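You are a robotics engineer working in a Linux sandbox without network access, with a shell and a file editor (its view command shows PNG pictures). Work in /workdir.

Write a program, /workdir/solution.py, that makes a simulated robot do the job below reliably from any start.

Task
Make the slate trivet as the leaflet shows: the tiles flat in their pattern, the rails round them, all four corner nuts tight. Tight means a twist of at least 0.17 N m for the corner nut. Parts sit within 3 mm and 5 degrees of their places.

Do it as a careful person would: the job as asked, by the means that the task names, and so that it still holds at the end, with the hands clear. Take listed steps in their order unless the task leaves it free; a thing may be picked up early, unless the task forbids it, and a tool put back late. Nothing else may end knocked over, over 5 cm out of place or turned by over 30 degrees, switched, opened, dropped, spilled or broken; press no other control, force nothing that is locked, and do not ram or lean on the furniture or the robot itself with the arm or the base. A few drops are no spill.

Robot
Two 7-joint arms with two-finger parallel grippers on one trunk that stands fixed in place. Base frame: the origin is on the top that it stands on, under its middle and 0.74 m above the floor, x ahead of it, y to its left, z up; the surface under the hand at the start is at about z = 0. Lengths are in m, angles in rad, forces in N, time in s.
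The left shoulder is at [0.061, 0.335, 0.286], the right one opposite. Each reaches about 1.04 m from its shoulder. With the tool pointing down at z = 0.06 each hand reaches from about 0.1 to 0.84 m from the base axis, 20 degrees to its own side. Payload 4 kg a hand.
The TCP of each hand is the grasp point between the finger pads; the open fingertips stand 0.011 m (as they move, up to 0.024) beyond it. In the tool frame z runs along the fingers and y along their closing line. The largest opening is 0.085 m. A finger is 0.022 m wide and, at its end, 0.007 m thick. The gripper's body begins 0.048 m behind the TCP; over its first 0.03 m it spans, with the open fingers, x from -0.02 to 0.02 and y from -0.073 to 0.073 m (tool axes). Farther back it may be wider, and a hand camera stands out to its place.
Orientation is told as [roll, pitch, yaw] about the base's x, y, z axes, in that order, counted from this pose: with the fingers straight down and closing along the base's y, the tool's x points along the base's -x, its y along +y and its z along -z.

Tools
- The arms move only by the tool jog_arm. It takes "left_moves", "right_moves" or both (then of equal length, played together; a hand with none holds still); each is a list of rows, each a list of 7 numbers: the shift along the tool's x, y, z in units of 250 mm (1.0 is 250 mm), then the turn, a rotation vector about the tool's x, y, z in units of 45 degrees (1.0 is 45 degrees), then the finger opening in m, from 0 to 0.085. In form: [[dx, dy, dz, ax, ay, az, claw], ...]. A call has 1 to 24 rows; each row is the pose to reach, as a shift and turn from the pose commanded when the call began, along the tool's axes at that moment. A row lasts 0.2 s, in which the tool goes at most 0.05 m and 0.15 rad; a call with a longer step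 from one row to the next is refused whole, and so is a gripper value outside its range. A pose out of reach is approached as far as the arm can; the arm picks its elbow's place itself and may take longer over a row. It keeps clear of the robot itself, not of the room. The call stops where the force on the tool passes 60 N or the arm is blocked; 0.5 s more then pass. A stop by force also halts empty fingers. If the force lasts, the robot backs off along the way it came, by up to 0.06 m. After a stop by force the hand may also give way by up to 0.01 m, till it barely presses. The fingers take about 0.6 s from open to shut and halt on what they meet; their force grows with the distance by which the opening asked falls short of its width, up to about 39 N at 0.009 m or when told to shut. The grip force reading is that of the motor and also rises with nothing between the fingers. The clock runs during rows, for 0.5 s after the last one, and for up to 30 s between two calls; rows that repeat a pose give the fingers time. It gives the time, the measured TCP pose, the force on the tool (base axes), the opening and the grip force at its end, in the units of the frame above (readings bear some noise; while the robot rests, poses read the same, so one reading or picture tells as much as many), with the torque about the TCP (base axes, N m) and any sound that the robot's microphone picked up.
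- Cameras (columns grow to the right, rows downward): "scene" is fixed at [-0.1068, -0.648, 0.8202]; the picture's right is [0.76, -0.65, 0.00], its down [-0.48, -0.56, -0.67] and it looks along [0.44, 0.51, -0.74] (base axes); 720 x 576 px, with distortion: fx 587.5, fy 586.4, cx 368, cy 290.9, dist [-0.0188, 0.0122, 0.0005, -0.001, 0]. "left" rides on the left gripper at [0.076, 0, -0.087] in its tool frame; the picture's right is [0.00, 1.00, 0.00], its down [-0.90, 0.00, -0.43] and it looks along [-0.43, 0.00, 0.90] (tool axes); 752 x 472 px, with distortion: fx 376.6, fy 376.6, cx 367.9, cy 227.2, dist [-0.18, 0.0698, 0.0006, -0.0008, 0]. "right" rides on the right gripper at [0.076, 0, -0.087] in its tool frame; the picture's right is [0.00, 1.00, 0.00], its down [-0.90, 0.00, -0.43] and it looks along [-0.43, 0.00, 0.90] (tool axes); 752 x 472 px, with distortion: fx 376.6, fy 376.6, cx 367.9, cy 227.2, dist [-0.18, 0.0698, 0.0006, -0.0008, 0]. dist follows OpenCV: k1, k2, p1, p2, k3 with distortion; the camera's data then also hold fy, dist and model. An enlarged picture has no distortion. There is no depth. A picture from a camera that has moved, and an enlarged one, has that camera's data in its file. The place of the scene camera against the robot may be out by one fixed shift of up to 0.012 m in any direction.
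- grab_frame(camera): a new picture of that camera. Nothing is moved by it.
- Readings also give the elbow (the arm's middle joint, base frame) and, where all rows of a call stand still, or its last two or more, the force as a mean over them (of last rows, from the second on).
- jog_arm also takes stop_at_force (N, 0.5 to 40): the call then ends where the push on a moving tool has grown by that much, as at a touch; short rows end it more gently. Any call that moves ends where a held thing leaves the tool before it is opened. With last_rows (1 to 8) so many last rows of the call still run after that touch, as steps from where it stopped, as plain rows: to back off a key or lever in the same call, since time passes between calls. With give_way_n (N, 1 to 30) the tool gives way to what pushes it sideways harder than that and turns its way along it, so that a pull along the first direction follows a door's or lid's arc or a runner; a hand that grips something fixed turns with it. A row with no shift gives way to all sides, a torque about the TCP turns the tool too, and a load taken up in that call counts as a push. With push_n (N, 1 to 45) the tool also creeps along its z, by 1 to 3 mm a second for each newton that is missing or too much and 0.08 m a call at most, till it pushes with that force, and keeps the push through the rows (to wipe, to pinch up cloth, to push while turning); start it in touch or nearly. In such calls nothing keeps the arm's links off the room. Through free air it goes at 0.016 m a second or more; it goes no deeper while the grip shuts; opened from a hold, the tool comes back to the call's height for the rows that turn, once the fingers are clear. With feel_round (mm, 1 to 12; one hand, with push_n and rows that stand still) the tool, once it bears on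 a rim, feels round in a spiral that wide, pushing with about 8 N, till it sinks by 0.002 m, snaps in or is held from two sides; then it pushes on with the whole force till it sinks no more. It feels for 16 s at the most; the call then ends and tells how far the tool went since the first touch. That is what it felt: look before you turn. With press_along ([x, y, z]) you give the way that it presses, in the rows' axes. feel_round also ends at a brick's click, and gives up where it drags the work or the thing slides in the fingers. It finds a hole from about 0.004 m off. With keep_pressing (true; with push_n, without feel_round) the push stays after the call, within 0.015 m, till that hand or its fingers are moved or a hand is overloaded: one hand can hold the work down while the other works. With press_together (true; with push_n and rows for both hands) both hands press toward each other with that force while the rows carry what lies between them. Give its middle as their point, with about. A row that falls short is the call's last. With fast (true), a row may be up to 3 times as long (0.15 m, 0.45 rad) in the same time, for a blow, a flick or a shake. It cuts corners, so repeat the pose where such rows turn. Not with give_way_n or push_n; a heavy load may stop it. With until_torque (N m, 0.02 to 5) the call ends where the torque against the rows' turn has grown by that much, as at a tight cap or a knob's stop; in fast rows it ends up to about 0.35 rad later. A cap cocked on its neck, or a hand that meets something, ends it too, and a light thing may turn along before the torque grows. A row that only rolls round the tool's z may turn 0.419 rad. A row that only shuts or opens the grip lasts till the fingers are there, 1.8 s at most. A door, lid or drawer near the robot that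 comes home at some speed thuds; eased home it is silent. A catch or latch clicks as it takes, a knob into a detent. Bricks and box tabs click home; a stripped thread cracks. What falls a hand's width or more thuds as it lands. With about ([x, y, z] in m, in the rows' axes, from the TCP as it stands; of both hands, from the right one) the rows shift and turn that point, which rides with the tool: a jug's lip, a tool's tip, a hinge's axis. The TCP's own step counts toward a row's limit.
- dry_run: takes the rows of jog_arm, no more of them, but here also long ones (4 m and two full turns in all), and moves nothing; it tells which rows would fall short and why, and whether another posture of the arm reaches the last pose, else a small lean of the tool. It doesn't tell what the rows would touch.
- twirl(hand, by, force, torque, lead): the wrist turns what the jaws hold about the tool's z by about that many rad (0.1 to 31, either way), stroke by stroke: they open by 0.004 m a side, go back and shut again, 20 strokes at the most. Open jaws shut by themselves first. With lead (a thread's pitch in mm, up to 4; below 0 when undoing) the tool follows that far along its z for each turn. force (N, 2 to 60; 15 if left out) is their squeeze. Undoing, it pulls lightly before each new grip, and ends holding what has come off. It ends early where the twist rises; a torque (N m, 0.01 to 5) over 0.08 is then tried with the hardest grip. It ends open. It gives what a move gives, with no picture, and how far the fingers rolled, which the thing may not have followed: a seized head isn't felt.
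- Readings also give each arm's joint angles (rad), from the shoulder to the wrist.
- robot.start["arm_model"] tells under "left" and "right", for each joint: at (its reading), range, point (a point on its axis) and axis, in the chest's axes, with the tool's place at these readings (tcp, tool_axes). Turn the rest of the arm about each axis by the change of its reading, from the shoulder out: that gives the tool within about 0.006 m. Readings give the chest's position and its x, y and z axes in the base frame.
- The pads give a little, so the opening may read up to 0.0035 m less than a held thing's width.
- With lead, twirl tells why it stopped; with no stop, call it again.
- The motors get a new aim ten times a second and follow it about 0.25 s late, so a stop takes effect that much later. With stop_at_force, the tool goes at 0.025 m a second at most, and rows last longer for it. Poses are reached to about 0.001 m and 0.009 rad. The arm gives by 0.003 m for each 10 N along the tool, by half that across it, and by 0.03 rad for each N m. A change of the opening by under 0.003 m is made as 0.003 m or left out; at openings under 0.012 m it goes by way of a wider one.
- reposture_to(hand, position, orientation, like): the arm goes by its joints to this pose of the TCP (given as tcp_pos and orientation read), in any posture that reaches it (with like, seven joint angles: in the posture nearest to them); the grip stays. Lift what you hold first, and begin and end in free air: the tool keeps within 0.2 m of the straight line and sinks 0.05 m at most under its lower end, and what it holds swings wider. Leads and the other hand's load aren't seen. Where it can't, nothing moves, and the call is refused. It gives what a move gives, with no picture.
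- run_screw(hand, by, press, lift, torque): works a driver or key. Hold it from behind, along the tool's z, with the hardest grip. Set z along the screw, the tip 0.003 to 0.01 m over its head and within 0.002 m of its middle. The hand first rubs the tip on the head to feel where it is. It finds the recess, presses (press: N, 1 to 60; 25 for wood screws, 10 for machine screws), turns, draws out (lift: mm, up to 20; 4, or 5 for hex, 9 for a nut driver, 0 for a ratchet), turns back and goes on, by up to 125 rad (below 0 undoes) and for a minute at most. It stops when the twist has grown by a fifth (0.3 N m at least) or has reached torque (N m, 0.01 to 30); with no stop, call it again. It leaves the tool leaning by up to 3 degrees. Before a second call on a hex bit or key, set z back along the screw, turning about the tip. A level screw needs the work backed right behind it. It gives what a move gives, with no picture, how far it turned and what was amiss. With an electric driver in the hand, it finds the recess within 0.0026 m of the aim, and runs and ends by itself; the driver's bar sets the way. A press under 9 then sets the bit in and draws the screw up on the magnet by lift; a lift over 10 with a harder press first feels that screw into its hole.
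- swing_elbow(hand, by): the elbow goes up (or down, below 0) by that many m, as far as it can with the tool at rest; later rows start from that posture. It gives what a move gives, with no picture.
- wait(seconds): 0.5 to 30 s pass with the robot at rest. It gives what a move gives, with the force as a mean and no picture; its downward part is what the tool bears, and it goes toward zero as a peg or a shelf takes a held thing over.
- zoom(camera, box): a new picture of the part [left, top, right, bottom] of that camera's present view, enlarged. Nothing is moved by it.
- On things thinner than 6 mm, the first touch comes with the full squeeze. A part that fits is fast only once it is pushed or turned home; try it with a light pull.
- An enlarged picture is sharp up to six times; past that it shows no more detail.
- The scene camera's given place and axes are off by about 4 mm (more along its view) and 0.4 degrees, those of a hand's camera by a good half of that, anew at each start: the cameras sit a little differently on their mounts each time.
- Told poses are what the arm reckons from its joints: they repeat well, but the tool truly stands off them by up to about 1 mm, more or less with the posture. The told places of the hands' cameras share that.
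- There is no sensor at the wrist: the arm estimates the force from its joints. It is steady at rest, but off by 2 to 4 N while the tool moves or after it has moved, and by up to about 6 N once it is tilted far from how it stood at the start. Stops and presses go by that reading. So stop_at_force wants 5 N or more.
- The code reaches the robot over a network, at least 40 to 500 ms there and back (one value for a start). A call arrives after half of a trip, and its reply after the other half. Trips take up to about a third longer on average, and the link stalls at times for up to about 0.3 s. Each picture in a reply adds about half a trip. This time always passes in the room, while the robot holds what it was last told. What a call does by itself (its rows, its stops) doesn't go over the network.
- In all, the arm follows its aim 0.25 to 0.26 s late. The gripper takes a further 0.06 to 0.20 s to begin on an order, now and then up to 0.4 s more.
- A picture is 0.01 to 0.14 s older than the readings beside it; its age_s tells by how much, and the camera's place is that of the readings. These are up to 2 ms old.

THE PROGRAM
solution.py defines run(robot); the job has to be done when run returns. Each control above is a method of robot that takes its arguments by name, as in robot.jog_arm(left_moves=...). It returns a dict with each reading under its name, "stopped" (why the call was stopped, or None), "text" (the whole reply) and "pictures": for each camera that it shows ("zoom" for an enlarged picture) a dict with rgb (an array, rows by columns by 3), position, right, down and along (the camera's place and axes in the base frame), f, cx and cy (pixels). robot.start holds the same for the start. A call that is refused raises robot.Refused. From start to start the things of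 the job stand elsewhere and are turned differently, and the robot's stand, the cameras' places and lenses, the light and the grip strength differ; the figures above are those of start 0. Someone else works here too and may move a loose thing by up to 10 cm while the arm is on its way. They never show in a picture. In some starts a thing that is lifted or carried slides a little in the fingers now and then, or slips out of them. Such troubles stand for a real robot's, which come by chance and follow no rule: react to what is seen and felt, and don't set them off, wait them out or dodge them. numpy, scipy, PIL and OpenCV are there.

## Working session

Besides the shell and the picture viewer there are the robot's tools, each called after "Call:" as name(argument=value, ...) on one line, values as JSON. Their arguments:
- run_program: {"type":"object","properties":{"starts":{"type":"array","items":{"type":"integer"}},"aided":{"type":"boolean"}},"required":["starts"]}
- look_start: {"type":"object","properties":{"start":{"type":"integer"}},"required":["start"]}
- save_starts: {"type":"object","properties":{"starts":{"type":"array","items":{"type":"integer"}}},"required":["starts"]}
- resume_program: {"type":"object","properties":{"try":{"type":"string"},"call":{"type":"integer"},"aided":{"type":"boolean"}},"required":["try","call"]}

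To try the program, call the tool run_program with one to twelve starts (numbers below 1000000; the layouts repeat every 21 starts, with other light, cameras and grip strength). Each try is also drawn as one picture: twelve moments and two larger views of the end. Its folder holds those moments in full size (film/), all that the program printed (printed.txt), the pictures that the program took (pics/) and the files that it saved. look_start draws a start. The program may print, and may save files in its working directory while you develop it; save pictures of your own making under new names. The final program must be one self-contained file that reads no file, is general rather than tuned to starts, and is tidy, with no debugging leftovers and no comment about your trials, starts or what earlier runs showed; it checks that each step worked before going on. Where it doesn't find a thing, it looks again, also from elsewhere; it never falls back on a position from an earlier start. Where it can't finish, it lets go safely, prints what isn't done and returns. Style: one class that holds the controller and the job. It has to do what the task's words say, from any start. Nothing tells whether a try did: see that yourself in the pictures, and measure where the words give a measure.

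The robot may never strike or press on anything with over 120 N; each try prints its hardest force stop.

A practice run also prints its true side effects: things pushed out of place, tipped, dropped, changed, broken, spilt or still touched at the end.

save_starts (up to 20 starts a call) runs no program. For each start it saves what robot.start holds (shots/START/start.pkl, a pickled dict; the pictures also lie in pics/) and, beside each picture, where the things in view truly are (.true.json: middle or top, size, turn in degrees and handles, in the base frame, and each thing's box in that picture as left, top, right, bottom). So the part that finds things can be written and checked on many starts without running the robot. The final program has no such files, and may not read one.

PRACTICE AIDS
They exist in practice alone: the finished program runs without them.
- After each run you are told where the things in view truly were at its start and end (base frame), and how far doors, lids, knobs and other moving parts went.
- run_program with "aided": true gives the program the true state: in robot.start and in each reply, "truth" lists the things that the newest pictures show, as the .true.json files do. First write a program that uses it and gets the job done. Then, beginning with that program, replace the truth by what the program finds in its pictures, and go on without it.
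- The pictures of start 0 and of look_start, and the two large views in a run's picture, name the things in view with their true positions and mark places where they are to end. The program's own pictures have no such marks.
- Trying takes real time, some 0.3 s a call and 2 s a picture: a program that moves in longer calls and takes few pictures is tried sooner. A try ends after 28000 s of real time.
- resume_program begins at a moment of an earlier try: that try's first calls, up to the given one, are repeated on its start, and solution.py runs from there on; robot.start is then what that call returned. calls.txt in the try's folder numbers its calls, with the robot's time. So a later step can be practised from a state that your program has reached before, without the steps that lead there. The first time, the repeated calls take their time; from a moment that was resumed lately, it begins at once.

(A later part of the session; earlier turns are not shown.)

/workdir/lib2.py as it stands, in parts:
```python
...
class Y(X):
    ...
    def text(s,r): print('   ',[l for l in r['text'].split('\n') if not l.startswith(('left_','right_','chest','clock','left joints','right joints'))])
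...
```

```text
truly, at the start (base frame, m): trivet board middle [0.402, -0.14, 0.025], turned -89.0 degrees; long rail middle [0.141, -0.13, 0.008], turned 92.0 degrees; short rail middle [0.35, 0.057, 0.008], turned 0.0 degrees; long rail middle [0.234, -0.173, 0.008], turned -89.0 degrees; short rail middle [0.402, -0.336, 0.008], turned 4.0 degrees; orange square tile middle [0.258, 0.119, 0.006], turned 153.0 degrees; orange square tile middle [0.146, -0.582, 0.006], turned 97.0 degrees; green square tile middle [0.283, -0.418, 0.006], turned -102.0 degrees; green square tile middle [0.225, 0.329, 0.006], turned 150.0 degrees; beige corner tile middle [0.569, 0.242, 0.006], turned -99.0 degrees; beige corner tile middle [0.325, -0.508, 0.006], turned -105.0 degrees; beige corner tile middle [0.457, -0.432, 0.006], turned -68.0 degrees; beige corner tile middle [0.393, 0.136, 0.006], turned -104.0 degrees; black end tile middle [0.46, -0.533, 0.006], turned 72.0 degrees; grey end tile middle [0.268, 0.206, 0.006], turned -65.0 degrees; grey end tile middle [0.517, 0.111, 0.006], turned -178.0 degrees
truly, at the end (base frame, m): trivet board middle [0.402, -0.141, 0.025], turned -89.0 degrees; long rail middle [0.319, -0.142, 0.028], turned 91.0 degrees; short rail middle [0.4, -0.016, 0.028], turned 1.0 degrees; long rail middle [0.485, -0.14, 0.028], turned -89.0 degrees; short rail middle [0.403, -0.266, 0.028], turned 1.0 degrees; orange square tile middle [0.366, -0.142, 0.026], turned 136.0 degrees; orange square tile middle [0.436, -0.14, 0.026], turned 136.0 degrees; green square tile middle [0.402, -0.176, 0.026], turned -134.0 degrees; green square tile middle [0.401, -0.106, 0.026], turned 135.0 degrees; beige corner tile middle [0.439, -0.103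, 0.026], turned -179.0 degrees; beige corner tile middle [0.439, -0.177, 0.026], turned 91.0 degrees; beige corner tile middle [0.366, -0.179, 0.026], turned 1.0 degrees; beige corner tile middle [0.364, -0.105, 0.026], turned -89.0 degrees; black end tile middle [0.439, -0.231, 0.026], turned 91.0 degrees; grey end tile middle [0.436, -0.051, 0.026], turned -89.0 degrees; grey end tile middle [0.368, -0.231, 0.026], turned 91.0 degrees
   96.5 s  the long rail isn't where it was
  136.2 s  the long rail isn't where it was
  178.5 s  the long rail stopped 12 mm above its place
  202.8 s  the long rail stopped 11 mm above its place
  231.6 s  the long rail stopped 8 mm above its place
  324.3 s  the long rail stopped 14 mm above its place
  349.5 s  the long rail stopped 13 mm above its place
  377.1 s  the long rail stopped 11 mm above its place
  403.0 s  the long rail stopped 10 mm above its place
  445.4 s  long rail laid, 1.4 mm and 0.0 degrees off
  473.9 s  long rail laid, 1.0 mm and 0.1 degrees off
  504.2 s  orange tile laid, 0.3 mm and 0.0 degrees off
  514.9 s  the orange tile slipped out of the right hand
  525.2 s  the fingers met something on the way down to the orange tile
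  528.7 s  the orange tile isn't where it was
  569.7 s  orange tile laid, 0.4 mm and 0.1 degrees off
  594.3 s  green tile laid, 0.2 mm and 0.1 degrees off
  609.4 s  the green tile slipped out of the left hand
  624.8 s  the green tile slipped out of the left hand
  643.3 s  green tile laid, 0.4 mm and 0.3 degrees off
  665.0 s  beige tile laid, 0.1 mm and 0.1 degrees off
  694.4 s  beige tile laid, 0.7 mm and 0.0 degrees off
  727.7 s  beige tile laid, 0.5 mm and 0.1 degrees off
  756.2 s  beige tile laid, 0.4 mm and 0.3 degrees off
  787.3 s  black tile laid, 0.3 mm and 0.5 degrees off
  827.5 s  black tile laid, 1.6 mm and 0.5 degrees off
  853.0 s  grey tile laid, 0.7 mm and 0.1 degrees off
  880.6 s  grey tile laid, 0.2 mm and 0.4 degrees off
  908.9 s  short rail laid, 1.0 mm and 0.2 degrees off
  910.5 s  the black tile needs a closer look
  918.9 s  black tile laid, 1.5 mm and 0.4 degrees off
  962.3 s  short rail laid, 1.5 mm and 0.1 degrees off
  981.8 s  nut laid, 1.3 mm and 0.0 degrees off
 1188.7 s  the nut isn't tight yet (7.2 mm above the rail)
 1222.4 s  nut tight
 1234.8 s  the nut slipped out of the right hand
 1301.4 s  nut laid, 0.4 mm and 0.0 degrees off
 1517.9 s  nut tight
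 1558.1 s  nut laid, 1.0 mm and 0.0 degrees off
 1761.9 s  nut tight
 1802.8 s  nut laid, 0.5 mm and 0.0 degrees off
 2005.9 s  nut tight
 2009.8 s  the trivet is finished

start 139: the program ran to its end; ended at 1744 s after 685 calls; force stops 0; side effects: none; picture: runs/044_start139/film.png
truly, at the start (base frame, m): trivet board middle [0.454, -0.126, 0.025], turned -53.0 degrees; long rail middle [0.267, -0.309, 0.008], turned -21.0 degrees; short rail middle [0.296, 0.014, 0.008], turned 50.0 degrees; long rail middle [0.366, -0.261, 0.008], turned -45.0 degrees; short rail middle [0.641, -0.217, 0.008], turned 45.0 degrees; orange square tile middle [0.066, -0.073, 0.006], turned -43.0 degrees; orange square tile middle [0.393, -0.435, 0.006], turned -142.0 degrees; green square tile middle [0.6, -0.367, 0.006], turned -69.0 degrees; green square tile middle [0.205, 0.032, 0.006], turned -158.0 degrees; beige corner tile middle [0.326, 0.166, 0.006], turned -10.0 degrees; beige corner tile middle [0.687, -0.541, 0.006], turned -77.0 degrees; beige corner tile middle [0.663, -0.424, 0.006], turned -54.0 degrees; beige corner tile middle [0.214, 0.277, 0.006], turned -40.0 degrees; black end tile middle [0.721, -0.246, 0.006], turned -123.0 degrees; grey end tile middle [0.18, -0.095, 0.006], turned 32.0 degrees; grey end tile middle [0.065, 0.228, 0.006], turned -48.0 degrees
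truly, at the end (base frame, m): trivet board middle [0.453, -0.126, 0.025], turned -54.0 degrees; long rail middle [0.521, -0.076, 0.028], turned -54.0 degrees; short rail middle [0.379, -0.025, 0.028], turned 36.0 degrees; long rail middle [0.386, -0.176, 0.028], turned -53.0 degrees; short rail middle [0.528, -0.227, 0.028], turned 37.0 degrees; orange square tile middle [0.481, -0.105, 0.026], turned 81.0 degrees; orange square tile middle [0.425, -0.146, 0.026], turned -99.0 degrees; green square tile middle [0.474, -0.154, 0.026], turned -8.0 degrees; green square tile middle [0.433, -0.097, 0.026], turned 171.0 degrees; beige corner tile middle [0.461, -0.073, 0.026], turned -144.0 degrees; beige corner tile middle [0.445, -0.177, 0.026], turned 36.0 degrees; beige corner tile middle [0.401, -0.118, 0.026], turned -54.0 degrees; beige corner tile middle [0.505, -0.134, 0.026], turned 126.0 degrees; black end tile middle [0.371, -0.074, 0.026], turned -54.0 degrees; grey end tile middle [0.427, -0.033, 0.026], turned 126.0 degrees; grey end tile middle [0.479, -0.22, 0.026], turned -54.0 degrees
  123.6 s  long rail laid, 1.1 mm and 0.1 degrees off
  156.7 s  long rail laid, 1.8 mm and 0.0 degrees off
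  179.4 s  orange tile laid, 0.8 mm and 0.2 degrees off
  213.3 s  orange tile laid, 0.6 mm and 0.2 degrees off
  248.0 s  green tile laid, 0.8 mm and 0.3 degrees off
  283.1 s  green tile laid, 0.3 mm and 0.2 degrees off
  311.3 s  beige tile laid, 0.5 mm and 0.1 degrees off
  344.0 s  beige tile laid, 0.8 mm and 0.4 degrees off
  387.7 s  beige tile laid, 0.4 mm and 0.0 degrees off
  447.1 s  beige tile laid, 0.7 mm and 0.1 degrees off
  481.8 s  black tile laid, 0.8 mm and 0.4 degrees off
  543.6 s  black tile laid, 0.5 mm and 0.1 degrees off
  579.3 s  grey tile laid, 0.2 mm and 0.1 degrees off
  649.6 s  grey tile laid, 0.5 mm and 0.1 degrees off
  680.1 s  short rail laid, 1.0 mm and 0.4 degrees off
  711.7 s  short rail laid, 0.4 mm and 0.3 degrees off
  736.2 s  nut laid, 0.6 mm and 0.0 degrees off
  951.8 s  nut tight
  979.6 s  nut laid, 0.2 mm and 0.0 degrees off
 1193.2 s  nut tight
 1237.0 s  nut laid, 0.3 mm and 0.0 degrees off
 1451.9 s  nut tight
 1498.3 s  nut laid, 0.5 mm and 0.0 degrees off
 1738.0 s  nut tight
 1743.8 s  the trivet is finished

start 140: the program ran to its end; ended at 1800 s after 805 calls; force stops 0; side effects: none; picture: runs/044_start140/film.png
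truly, at the start (base frame, m): trivet board middle [0.43, 0.011, 0.025], turned -88.0 degrees; long rail middle [0.104, -0.018, 0.008], turned 101.0 degrees; short rail middle [0.422, 0.198, 0.008], turned 3.0 degrees; long rail middle [0.289, 0.003, 0.008], turned -92.0 degrees; short rail middle [0.351, -0.179, 0.008], turned -2.0 degrees; orange square tile middle [0.095, 0.214, 0.006], turned -19.0 degrees; orange square tile middle [0.338, -0.47, 0.006], turned 171.0 degrees; green square tile middle [0.333, -0.265, 0.006], turned -61.0 degrees; green square tile middle [0.456, 0.372, 0.006], turned -19.0 degrees; beige corner tile middle [0.389, 0.275, 0.006], turned -109.0 degrees; beige corner tile middle [0.327, -0.366, 0.006], turned 41.0 degrees; beige corner tile middle [0.434, -0.273, 0.006], turned 170.0 degrees; beige corner tile middle [0.328, 0.51, 0.006], turned 98.0 degrees; black end tile middle [0.218, -0.304, 0.006], turned 120.0 degrees; grey end tile middle [0.287, 0.353, 0.006], turned 43.0 degrees; grey end tile middle [0.603, 0.266, 0.006], turned 136.0 degrees
truly, at the end (base frame, m): trivet board middle [0.43, 0.011, 0.025], turned -88.0 degrees; long rail middle [0.514, 0.013, 0.028], turned 92.0 degrees; short rail middle [0.425, 0.136, 0.028], turned 2.0 degrees; long rail middle [0.347, 0.008, 0.028], turned -88.0 degrees; short rail middle [0.436, -0.115, 0.028], turned 2.0 degrees; orange square tile middle [0.396, 0.009, 0.026], turned 47.0 degrees; orange square tile middle [0.465, 0.013, 0.026], turned -133.0 degrees; green square tile middle [0.432, -0.024, 0.026], turned -43.0 degrees; green square tile middle [0.429, 0.046, 0.026], turned -133.0 degrees; beige corner tile middle [0.467, 0.05, 0.026], turned -178.0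 degrees; beige corner tile middle [0.395, -0.027, 0.026], turned 2.0 degrees; beige corner tile middle [0.47, -0.025, 0.026], turned 92.0 degrees; beige corner tile middle [0.392, 0.046, 0.026], turned -88.0 degrees; black end tile middle [0.392, 0.1, 0.026], turned 92.0 degrees; grey end tile middle [0.399, -0.081, 0.026], turned -88.0 degrees; grey end tile middle [0.461, 0.102, 0.026], turned 92.0 degrees
  129.8 s  the long rail stopped 13 mm above its place
  162.5 s  the long rail stopped 14 mm above its place
  193.9 s  the long rail stopped 26 mm above its place
  225.2 s  the long rail stopped 14 mm above its place
  227.3 s  there is no place to put the long rail down
  269.2 s  long rail laid, 1.1 mm and 0.0 degrees off
  300.3 s  long rail laid, 2.7 mm and 0.1 degrees off
  334.4 s  orange tile laid, 0.7 mm and 0.0 degrees off
  388.3 s  orange tile laid, 0.3 mm and 0.3 degrees off
  413.8 s  green tile laid, 0.7 mm and 0.0 degrees off
  442.9 s  green tile laid, 0.3 mm and 0.1 degrees off
  473.5 s  beige tile laid, 0.2 mm and 0.1 degrees off
  504.9 s  beige tile laid, 0.4 mm and 0.1 degrees off
  538.7 s  beige tile laid, 0.6 mm and 0.1 degrees off
  581.3 s  beige tile laid, 0.3 mm and 0.1 degrees off
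  620.2 s  black tile laid, 0.1 mm and 0.3 degrees off
  679.0 s  black tile laid, 0.5 mm and 0.4 degrees off
  714.2 s  grey tile laid, 1.1 mm and 0.1 degrees off
  757.1 s  grey tile laid, 0.5 mm and 0.1 degrees off
  792.4 s  short rail laid, 1.2 mm and 0.0 degrees off
  794.6 s  the black tile needs a closer look
  797.1 s  black tile laid, 1.0 mm and 0.0 degrees off
  799.6 s  the black tile needs a closer look
  801.9 s  black tile laid, 0.7 mm and 0.5 degrees off
  804.2 s  the black tile needs a closer look
  807.0 s  black tile laid, 0.7 mm and 0.5 degrees off
  809.7 s  the black tile needs a closer look
  809.7 s  the black tile needs a closer look
  816.3 s  black tile laid, 0.6 mm and 0.5 degrees off
  816.3 s  black tile laid, 1.1 mm and 0.1 degrees off
  818.9 s  the black tile needs a closer look
  821.2 s  black tile laid, 1.0 mm and 0.1 degrees off
  848.5 s  short rail laid, 0.4 mm and 0.5 degrees off
  871.2 s  nut laid, 0.3 mm and 0.0 degrees off
 1080.9 s  nut tight
 1106.1 s  nut laid, 0.0 mm and 0.0 degrees off
 1310.3 s  nut tight
 1335.3 s  nut laid, 0.6 mm and 0.0 degrees off
 1542.6 s  nut tight
 1585.5 s  nut laid, 0.4 mm and 0.0 degrees off
 1792.8 s  nut tight
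 1800.1 s  the trivet is finished
```

```bash
cd /workdir && grep -c "stopped .* above" runs/040_*/printed.txt runs/044_*/printed.txt; ls runs/044_start137 runs/044_start137/film; cat tmp/rp.py
```

```text
runs/040_start117/printed.txt:1
runs/040_start118/printed.txt:0
runs/040_start119/printed.txt:0
runs/040_start120/printed.txt:0
runs/040_start121/printed.txt:0
runs/040_start122/printed.txt:0
runs/040_start123/printed.txt:0
runs/040_start124/printed.txt:0
runs/040_start125/printed.txt:0
runs/040_start126/printed.txt:0
runs/040_start133/printed.txt:0
runs/040_start134/printed.txt:0
runs/044_start127/printed.txt:0
runs/044_start128/printed.txt:0
runs/044_start129/printed.txt:0
runs/044_start130/printed.txt:0
runs/044_start131/printed.txt:0
runs/044_start132/printed.txt:0
runs/044_start135/printed.txt:4
runs/044_start136/printed.txt:0
runs/044_start137/printed.txt:0
runs/044_start138/printed.txt:7
runs/044_start139/printed.txt:0
runs/044_start140/printed.txt:4
runs/044_start137:
calls.txt
film
film.png
pics
printed.txt
solution.py

runs/044_start137/film:
00_0s.png
01_47s.png
02_107s.png
03_154s.png
04_253s.png
05_352s.png
06_541s.png
07_753s.png
08_948s.png
09_1112s.png
10_1404s.png
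11_1595s.png
exec(open('/workdir/tmp/dev.py').read())
exec(compile(open(SRC+'/e_job.py').read(),'e_job.py','exec'))
def rundir(r): return glob.glob(f'/workdir/runs/{int(r):03d}_*' if str(r).isdigit() else '/workdir/runs/%03d_start%s'%(int(r.split('_')[0]),r.split('_')[1]))[0]
def replies(r):
    out={};last={};f=open(rundir(r)+'/replies.pkl','rb')
    while True:
        try: c,k,a,d=pickle.load(f);last={**last,**d};out[c]=(k,a,last)
        except EOFError: break
    pics=[p for p in sorted(glob.glob(rundir(r)+'/pics/*.png'),key=lambda p:int(os.path.basename(p).split('_')[0])) if not os.path.basename(p).startswith('000')]
    grabs=[(c,cam) for c in out for cam in out[c][2]['pictures']]
    for (c,cam),p in zip(grabs[::-1],pics[::-1]): out[c][2]['pictures'][cam]['file']=p
    return out
def withpics(d):
    d=dict(d);d['pictures']={c:{**p,'rgb':np.array(Image.open(p['file']).convert('RGB'))} for c,p in d['pictures'].items()};return d
def listing(R,a,b):
    for c in range(a,b+1):
        if c not in R: continue
        k,arg,d=R[c];h=arg.get('hand') or arg.get('camera') or ('left' if 'left_moves' in arg else 'right');h=h if h in HANDS else 'left'
        rows=arg.get(h+'_moves',[]);o={x:y for x,y in arg.items() if 'moves' not in x and x not in('hand','camera','like','position','orientation')}
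        print(c,'%.1f'%d['clock'],k[:4],h[0],len(rows),o or '',show(tool_of(d,h)@TOOL_DOWN),'op %.4f gf %.0f'%(d[h+'_opening'],d[h+'_grip_force']),'F',np.round(d[h+'_ft_force'],1),'Tz %.2f'%d[h+'_torque'][2],d['stopped'] or '',[os.path.basename(p.get('file','')) for p in d['pictures'].values()] or '')
class Dev(TrivetMaker): pass
import __main__
__main__.Dev=Dev
class Replay:
    class Refused(Exception): pass
    class Diverged(BaseException): pass
    def __init__(s,R,count,strict=True): s.R=R;s.count=count;s.strict=strict
    def __getattr__(s,k):
        def f(**a):
            s.count+=1
            if s.count not in s.R or s.R[s.count][0]!=k: raise s.Diverged(s.count)
            return withpics(s.R[s.count][2])
        return f
def state(r,c,cls=None):
    cs=sorted(int(os.path.basename(p)[:-4]) for p in glob.glob(rundir(r)+'/state/*.pkl'));c=max(x for x in cs if x<=c)
    j=(cls or Dev).__new__(cls or Dev);vars(j).update(pickle.load(open(rundir(r)+f'/state/{c}.pkl','rb')));return j
def replay(r,c,R=None,cls=None):
    j=state(r,c,cls);j.robot=Replay(R or replies(r),j.count);return j
def step(j):
    try: j.advance()
    except RuntimeError as e: print('mishap',e)
    except Replay.Diverged as e: print('diverged at',e)
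FITS=[]
_fit=fit
def fit(view,model,frame,slack,blockers=()):
    r=_fit(view,model,frame,slack,blockers);FITS.append((view,model,r,frame));return r
if __name__=='__main__' and len(sys.argv)==4 and sys.argv[0].endswith('rp.py'): listing(replies(sys.argv[1]),int(sys.argv[2]),int(sys.argv[3]))
```

View /workdir/runs/044_start137/film.png

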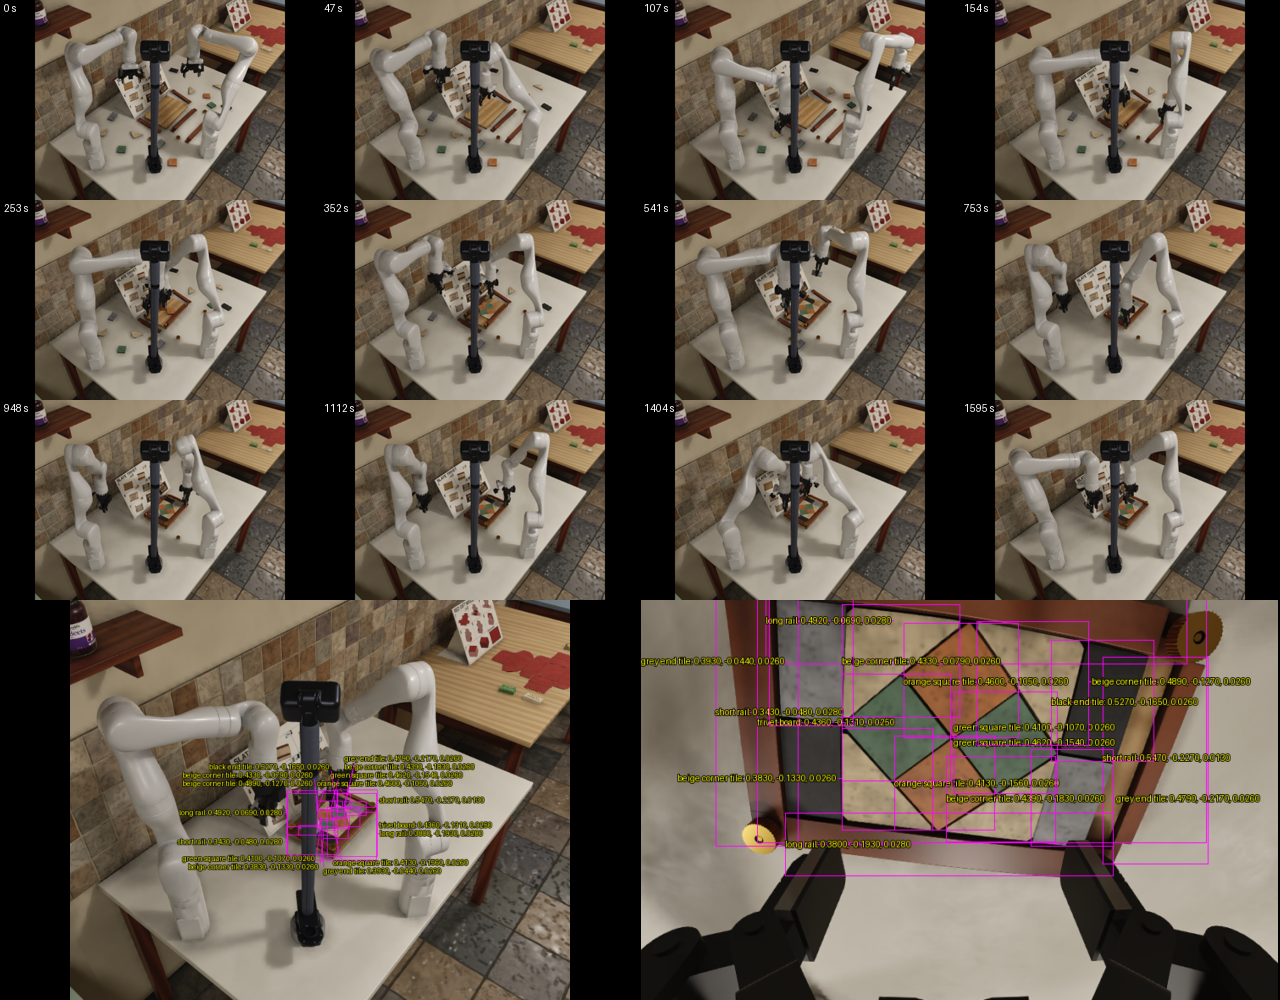

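```bash
cd /workdir && awk '{print}' runs/044_start137/calls.txt | awk -F'[ \t]+' '1' | grep -n "" | sed -n '1,3p' | cut -c1-200; python - <<'P'
import re
for l in open('/workdir/runs/044_start137/calls.txt'):
    m=re.findall(r'[\d.]+',l)
    if len(m)>1 and 590<float(m[1])<720: print(l[:150].rstrip())
P
ls runs/044_start137/pics | head -300 | tr '\n' ' ' | cut -c1-1500; cat tmp/devrun.py
```

```text
1:1 4.6 s reposture_to
2:2 7.6 s jog_arm
3:3 10.7 s jog_arm
407 590.3 s jog_arm
408 590.3 s grab_frame
409 593.1 s jog_arm
410 593.1 s grab_frame
411 596.3 s jog_arm
412 596.4 s grab_frame
413 598.4 s jog_arm
414 600.0 s jog_arm
415 601.1 s jog_arm
416 602.5 s jog_arm
417 603.5 s wait
418 606.1 s reposture_to
419 607.1 s jog_arm
420 609.1 s jog_arm
421 609.1 s grab_frame
422 612.2 s jog_arm
423 612.3 s grab_frame
424 616.9 s jog_arm
425 617.0 s grab_frame
426 620.0 s jog_arm
427 620.0 s grab_frame
428 623.2 s jog_arm
429 623.3 s grab_frame
430 625.0 s jog_arm
431 626.8 s jog_arm
432 628.0 s jog_arm
433 628.0 s grab_frame
434 629.9 s jog_arm
435 630.0 s grab_frame
436 631.2 s wait
437 632.9 s jog_arm
438 634.6 s jog_arm
439 635.8 s jog_arm
440 635.9 s grab_frame
441 637.5 s jog_arm
442 637.5 s grab_frame
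443 638.8 s wait
444 640.0 s jog_arm
445 641.8 s jog_arm
446 643.0 s jog_arm
447 643.0 s grab_frame
448 644.7 s jog_arm
449 644.8 s grab_frame
450 648.1 s jog_arm
451 652.9 s jog_arm
452 653.0 s grab_frame
453 654.2 s jog_arm
454 655.8 s jog_arm
455 657.0 s jog_arm
456 658.6 s jog_arm
457 658.6 s grab_frame
458 659.8 s jog_arm
459 659.9 s grab_frame
460 660.9 s jog_arm
461 661.0 s grab_frame
462 662.0 s jog_arm
463 662.0 s grab_frame
464 663.2 s jog_arm
465 663.3 s grab_frame
466 665.1 s jog_arm
467 666.5 s jog_arm
468 668.3 s jog_arm
469 668.3 s grab_frame
470 669.8 s jog_arm
471 671.4 s jog_arm
472 672.5 s jog_arm
473 672.6 s grab_frame
474 676.6 s jog_arm
475 678.0 s jog_arm
476 678.0 s grab_frame
477 679.6 s jog_arm
478 681.9 s jog_arm
479 683.1 s jog_arm
480 684.9 s jog_arm
481 685.0 s grab_frame
482 686.0 s jog_arm
483 686.1 s grab_frame
484 687.1 s jog_arm
485 687.2 s grab_frame
486 688.2 s jog_arm
487 688.3 s grab_frame
488 689.8 s jog_arm
489 690.7 s jog_arm
490 691.9 s jog_arm
491 692.0 s grab_frame
492 695.5 s jog_arm
493 695.6 s grab_frame
494 696.5 s jog_arm
495 697.5 s jog_arm
496 697.5 s grab_frame
497 698.5 s jog_arm
498 698.6 s grab_frame
499 700.2 s jog_arm
500 701.2 s jog_arm
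501 711.5 s twirl
502 716.9 s jog_arm
503 719.0 s jog_arm
000_left.json 000_left.png 000_right.json 000_right.png 000_scene.json 000_scene.png 005_left.json 005_left.png 008_left.json 008_left.png 010_left.json 010_left.png 013_left.json 013_left.png 017_right.json 017_right.png 020_right.json 020_right.png 022_right.json 022_right.png 025_right.json 025_right.png 028_right.json 028_right.png 031_right.json 031_right.png 034_right.json 034_right.png 038_right.json 038_right.png 045_right.json 045_right.png 048_right.json 048_right.png 051_right.json 051_right.png 055_right.json 055_right.png 059_right.json 059_right.png 065_right.json 065_right.png 068_right.json 068_right.png 070_right.json 070_right.png 072_right.json 072_right.png 074_right.json 074_right.png 076_right.json 076_right.png 081_right.json 081_right.png 087_right.json 087_right.png 089_right.json 089_right.png 095_right.json 095_right.png 098_right.json 098_right.png 100_right.json 100_right.png 105_right.json 105_right.png 110_right.json 110_right.png 113_right.json 113_right.png 118_right.json 118_right.png 120_right.json 120_right.png 123_right.json 123_right.png 125_right.json 125_right.png 127_right.json 127_right.png 129_right.json 129_right.png 133_right.json 133_right.png 141_right.json 141_right.png 148_right.json 148_right.png 152_right.json 152_right.png 158_right.json 158_right.png 163_right.json 163_right.png 165_right.json 165_right.png 171_right.json 171_right.png 173_right.json 173_right.png 177_right.json 177_right.png 185_right.json 185_right.png 18
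import pickle, os, json, time, traceback


class Dev(TrivetMaker):
    count = 0
    detours = 0

    def call(self, control, **arguments):
        self.count += 1
        reply = super().call(control, **arguments)
        slim = {k: v for k, v in reply.items() if k != "pictures"}
        slim["pictures"] = {c: {k: v for k, v in p.items() if k != "rgb"} for c, p in reply.get("pictures", {}).items()}
        with open("replies.pkl", "ab") as f:
            pickle.dump((self.count, control, arguments, slim), f)
        return reply

    def say(self, text):
        super().say(f"[{self.count}] {text}")

    def checkpoint(self):
        state = {k: v for k, v in vars(self).items() if k not in ("robot", "find_room", "prepare", "troubles")}
        state["readings"] = {k: v for k, v in self.readings.items() if k not in ("pictures", "truth")}
        os.makedirs("state", exist_ok=True)
        pickle.dump(state, open(f"state/{self.count}.pkl", "wb"))

    def advance(self):
        self.checkpoint()
        return super().advance()


def run(robot):
    if "arm_model" in robot.start and robot.start["clock"] < 0.01:
        return Dev(robot).work()
    job = Dev.__new__(Dev)
    vars(job).update(pickle.load(open(open("/workdir/tmp/resume.txt").read().strip(), "rb")))
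    job.robot, job.troubles = robot, (RuntimeError, ValueError, robot.Refused)
    job.readings.update(robot.start)
    for seat, new in zip(job.seats, sum(leaflet_steps(), [])):
        seat.place = new.place
    job.find_room = job.prepare = lambda: None
    job.work()
```

```bash
cd /workdir && cat > tmp/sheet.py <<'P'
import sys,glob,os
from PIL import Image,ImageDraw
d,a,b=sys.argv[1],int(sys.argv[2]),int(sys.argv[3])
out=sys.argv[4] if len(sys.argv)>4 else 'tmp/a.png'
fs=[f for f in sorted(glob.glob(f'runs/{d}/pics/*.png')) if a<=int(os.path.basename(f).split('_')[0])<=b]
n=len(fs);c=3 if n>4 else 2;w,h=(560,351) if c==3 else (752,472)
S=Image.new('RGB',(c*w,((n+c-1)//c)*h))
for i,f in enumerate(fs):
    im=Image.open(f).convert('RGB').resize((w,h));ImageDraw.Draw(im).text((4,4),os.path.basename(f),fill=(255,255,0));S.paste(im,((i%c)*w,(i//c)*h))
S.save(out);print(n)
P
python tmp/sheet.py 044_start137 412 449; head -60 runs/044_start135/calls.txt | tail -42 | tr '\n' ';'; echo;  sed -n 20,125p runs/044_start138/calls.txt | tr '\n' ';'; echo; sed -n 20,85p runs/044_start140/calls.txt | tr '\n' ';'
```

```text
10
19 48.2 s grab_frame;20 54.2 s jog_arm;21 54.2 s grab_frame;22 58.6 s reposture_to;23 61.5 s jog_arm;24 66.7 s jog_arm;25 66.7 s grab_frame;26 72.8 s jog_arm;27 72.9 s grab_frame;28 78.3 s jog_arm;29 78.3 s grab_frame;30 82.4 s reposture_to;31 84.3 s jog_arm;32 84.4 s grab_frame;33 88.0 s jog_arm;34 88.1 s grab_frame;35 94.4 s jog_arm;36 94.5 s grab_frame;37 100.1 s reposture_to;38 103.7 s jog_arm;39 103.7 s grab_frame;40 106.2 s jog_arm;41 107.8 s jog_arm;42 109.0 s jog_arm;43 110.6 s jog_arm;44 110.6 s grab_frame;45 111.9 s jog_arm;46 112.0 s grab_frame;47 113.0 s jog_arm;48 113.9 s jog_arm;49 114.0 s grab_frame;50 115.0 s jog_arm;51 115.1 s grab_frame;52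 116.1 s jog_arm;53 116.2 s grab_frame;54 118.0 s jog_arm;55 135.0 s jog_arm;56 135.8 s jog_arm;57 136.8 s wait;58 137.6 s jog_arm;59 139.6 s reposture_to;60 140.4 s jog_arm;
20 52.3 s jog_arm;21 52.4 s grab_frame;22 58.6 s jog_arm;23 58.7 s grab_frame;24 63.2 s jog_arm;25 63.3 s grab_frame;26 70.3 s jog_arm;27 70.4 s grab_frame;28 76.4 s jog_arm;29 76.5 s grab_frame;30 78.4 s jog_arm;31 80.0 s jog_arm;32 81.7 s jog_arm;33 83.3 s jog_arm;34 83.4 s grab_frame;35 84.6 s jog_arm;36 84.7 s grab_frame;37 85.7 s jog_arm;38 85.8 s grab_frame;39 87.9 s jog_arm;40 89.4 s jog_arm;41 90.4 s jog_arm;42 90.5 s grab_frame;43 92.2 s jog_arm;44 93.7 s jog_arm;45 95.3 s jog_arm;46 96.5 s jog_arm;47 96.6 s grab_frame;48 97.8 s wait;49 99.7 s reposture_to;50 101.5 s jog_arm;51 101.6 s grab_frame;52 107.1 s jog_arm;53 107.2 s grab_frame;54 109.7 s jog_arm;55 109.8 s grab_frame;56 115.4 s jog_arm;57 115.5 s grab_frame;58 117.3 s jog_arm;59 117.4 s grab_frame;60 123.2 s jog_arm;61 123.3 s grab_frame;62 129.6 s jog_arm;63 129.7 s grab_frame;64 131.8 s jog_arm;65 133.4 s jog_arm;66 135.0 s jog_arm;67 136.2 s jog_arm;68 136.3 s grab_frame;69 137.6 s wait;70 139.2 s jog_arm;71 139.3 s grab_frame;72 145.2 s jog_arm;73 145.3 s grab_frame;74 147.0 s jog_arm;75 147.1 s grab_frame;76 148.2 s jog_arm;77 149.8 s jog_arm;78 151.5 s jog_arm;79 153.8 s jog_arm;80 153.9 s grab_frame;81 155.1 s jog_arm;82 155.2 s grab_frame;83 156.3 s jog_arm;84 156.3 s grab_frame;85 157.4 s jog_arm;86 157.5 s grab_frame;87 158.5 s jog_arm;88 158.6 s grab_frame;89 160.5 s jog_arm;90 177.7 s jog_arm;91 178.5 s jog_arm;92 179.6 s wait;93 180.4 s jog_arm;94 181.2 s jog_arm;95 181.3 s grab_frame;96 182.7 s jog_arm;97 182.8 s grab_frame;98 184.8 s jog_arm;99 202.0 s jog_arm;100 202.8 s jog_arm;101 203.9 s wait;102 204.7 s jog_arm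;103 205.5 s jog_arm;104 205.6 s grab_frame;105 206.8 s jog_arm;106 206.9 s grab_frame;107 207.9 s jog_arm;108 208.0 s grab_frame;109 209.1 s jog_arm;110 209.2 s grab_frame;111 210.2 s jog_arm;112 210.3 s grab_frame;113 211.4 s jog_arm;114 211.6 s grab_frame;115 213.6 s jog_arm;116 230.8 s jog_arm;117 231.6 s jog_arm;118 232.7 s wait;119 233.5 s jog_arm;120 234.3 s jog_arm;121 234.4 s grab_frame;122 235.7 s jog_arm;123 236.7 s jog_arm;124 236.8 s grab_frame;125 237.8 s jog_arm;
20 56.8 s grab_frame;21 61.5 s jog_arm;22 61.7 s grab_frame;23 66.6 s jog_arm;24 66.8 s grab_frame;25 73.0 s reposture_to;26 75.7 s jog_arm;27 75.9 s grab_frame;28 84.3 s jog_arm;29 89.6 s jog_arm;30 89.8 s grab_frame;31 95.4 s jog_arm;32 95.6 s grab_frame;33 97.7 s jog_arm;34 99.4 s jog_arm;35 101.0 s jog_arm;36 103.3 s jog_arm;37 103.5 s grab_frame;38 105.7 s jog_arm;39 106.8 s jog_arm;40 107.9 s jog_arm;41 108.1 s grab_frame;42 109.4 s jog_arm;43 109.6 s grab_frame;44 111.6 s jog_arm;45 128.9 s jog_arm;46 129.8 s jog_arm;47 131.1 s wait;48 132.0 s jog_arm;49 136.2 s reposture_to;50 138.7 s jog_arm;51 139.0 s grab_frame;52 140.5 s jog_arm;53 140.7 s grab_frame;54 142.0 s jog_arm;55 142.2 s grab_frame;56 144.3 s jog_arm;57 161.6 s jog_arm;58 162.5 s jog_arm;59 163.7 s wait;60 164.6 s jog_arm;61 165.6 s jog_arm;62 165.8 s grab_frame;63 167.3 s jog_arm;64 167.5 s grab_frame;65 168.7 s jog_arm;66 169.8 s jog_arm;67 170.9 s jog_arm;68 171.2 s grab_frame;69 172.4 s jog_arm;70 172.6 s grab_frame;71 173.8 s jog_arm;72 174.0 s grab_frame;73 175.6 s jog_arm;74 192.9 s jog_arm;75 193.9 s jog_arm;76 195.1 s wait;77 196.0 s jog_arm;78 197.1 s jog_arm;79 197.3 s grab_frame;80 198.8 s jog_arm;81 199.0 s grab_frame;82 200.2 s jog_arm;83 200.4 s grab_frame;84 201.7 s jog_arm;85 201.9 s grab_frame;
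```

View /workdir/tmp/a.png

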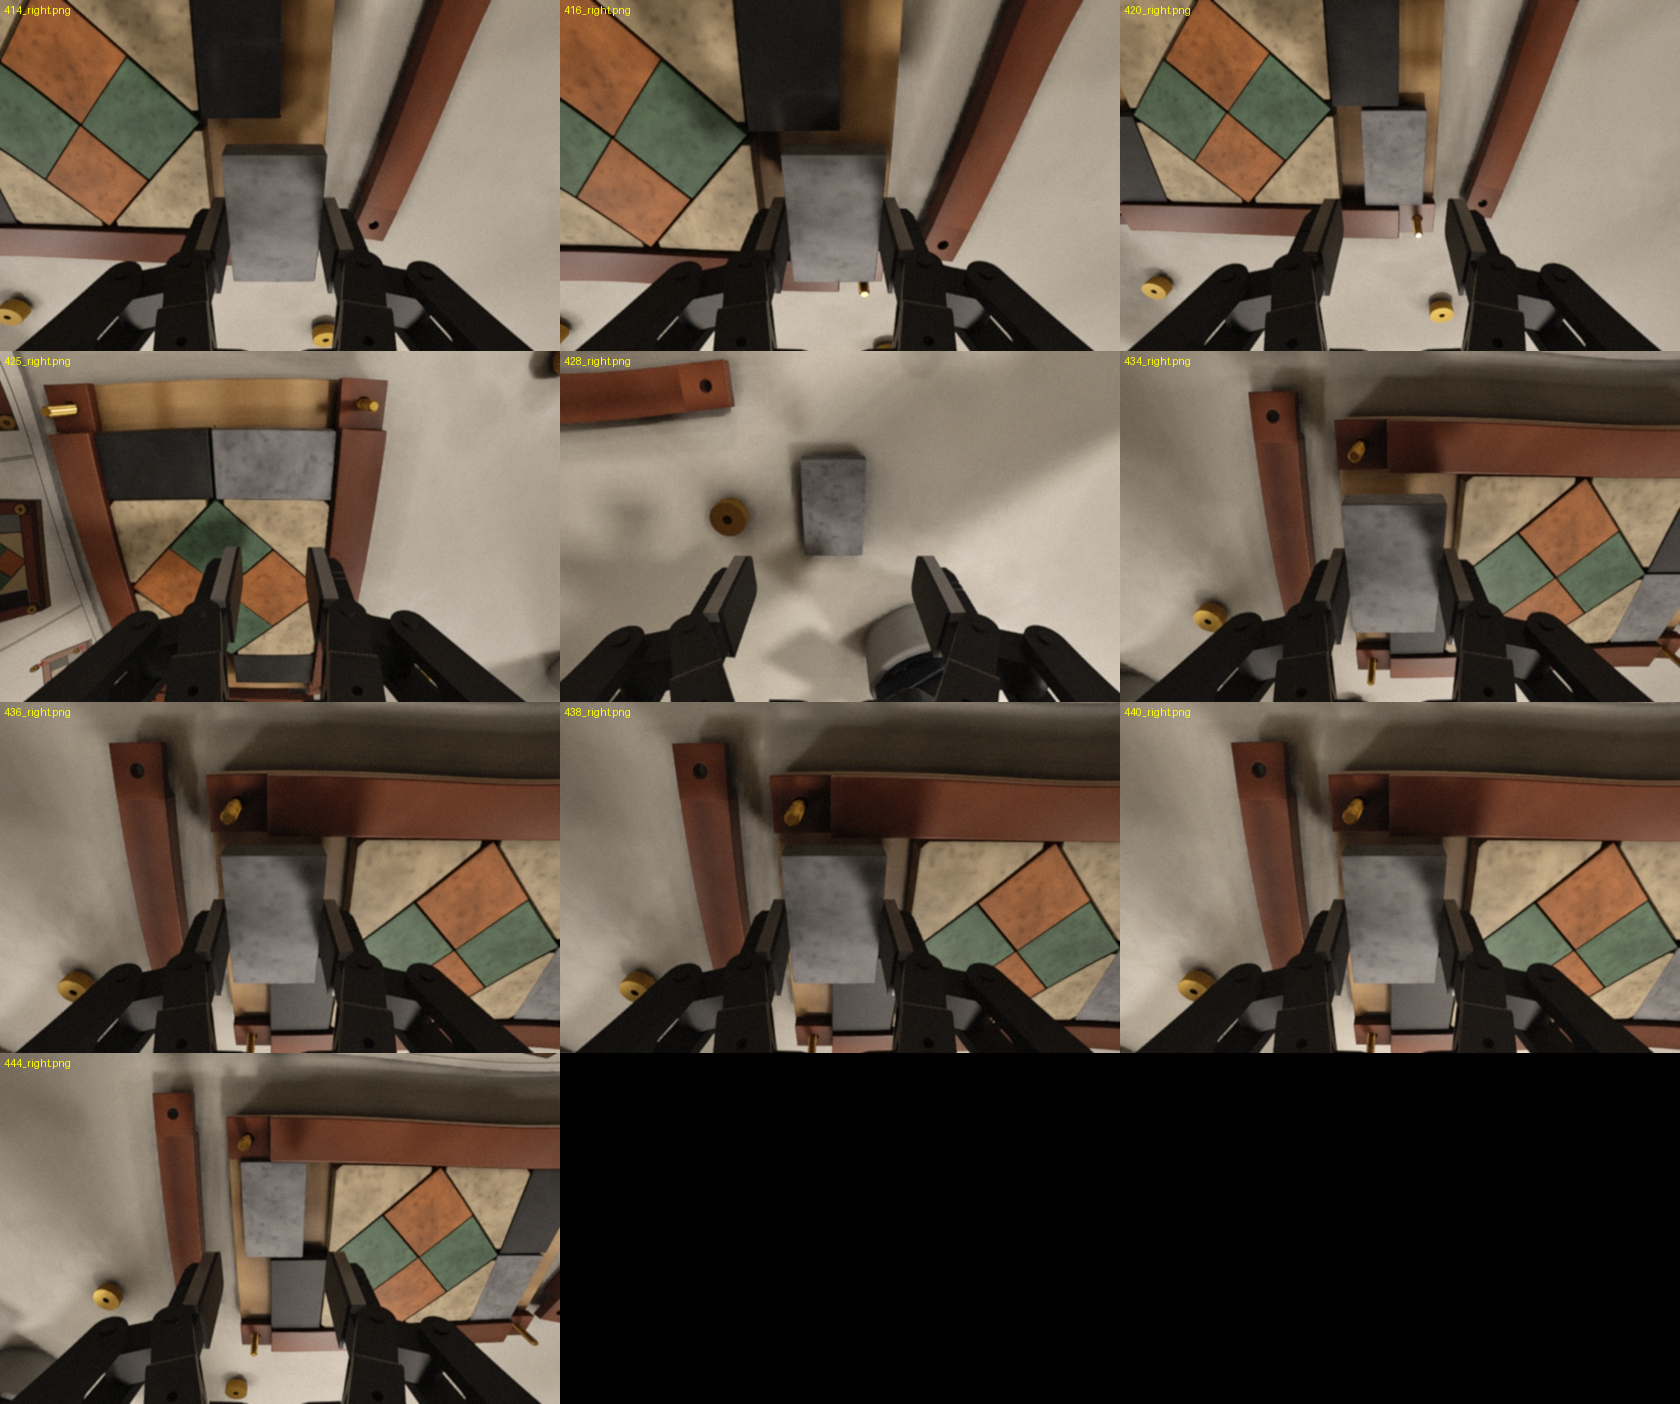

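```bash
cd /workdir && python tmp/sheet.py 044_start137 452 502; cat runs/044_start137/pics/456_right.json 2>/dev/null | head -c 600
```

```text
15
```

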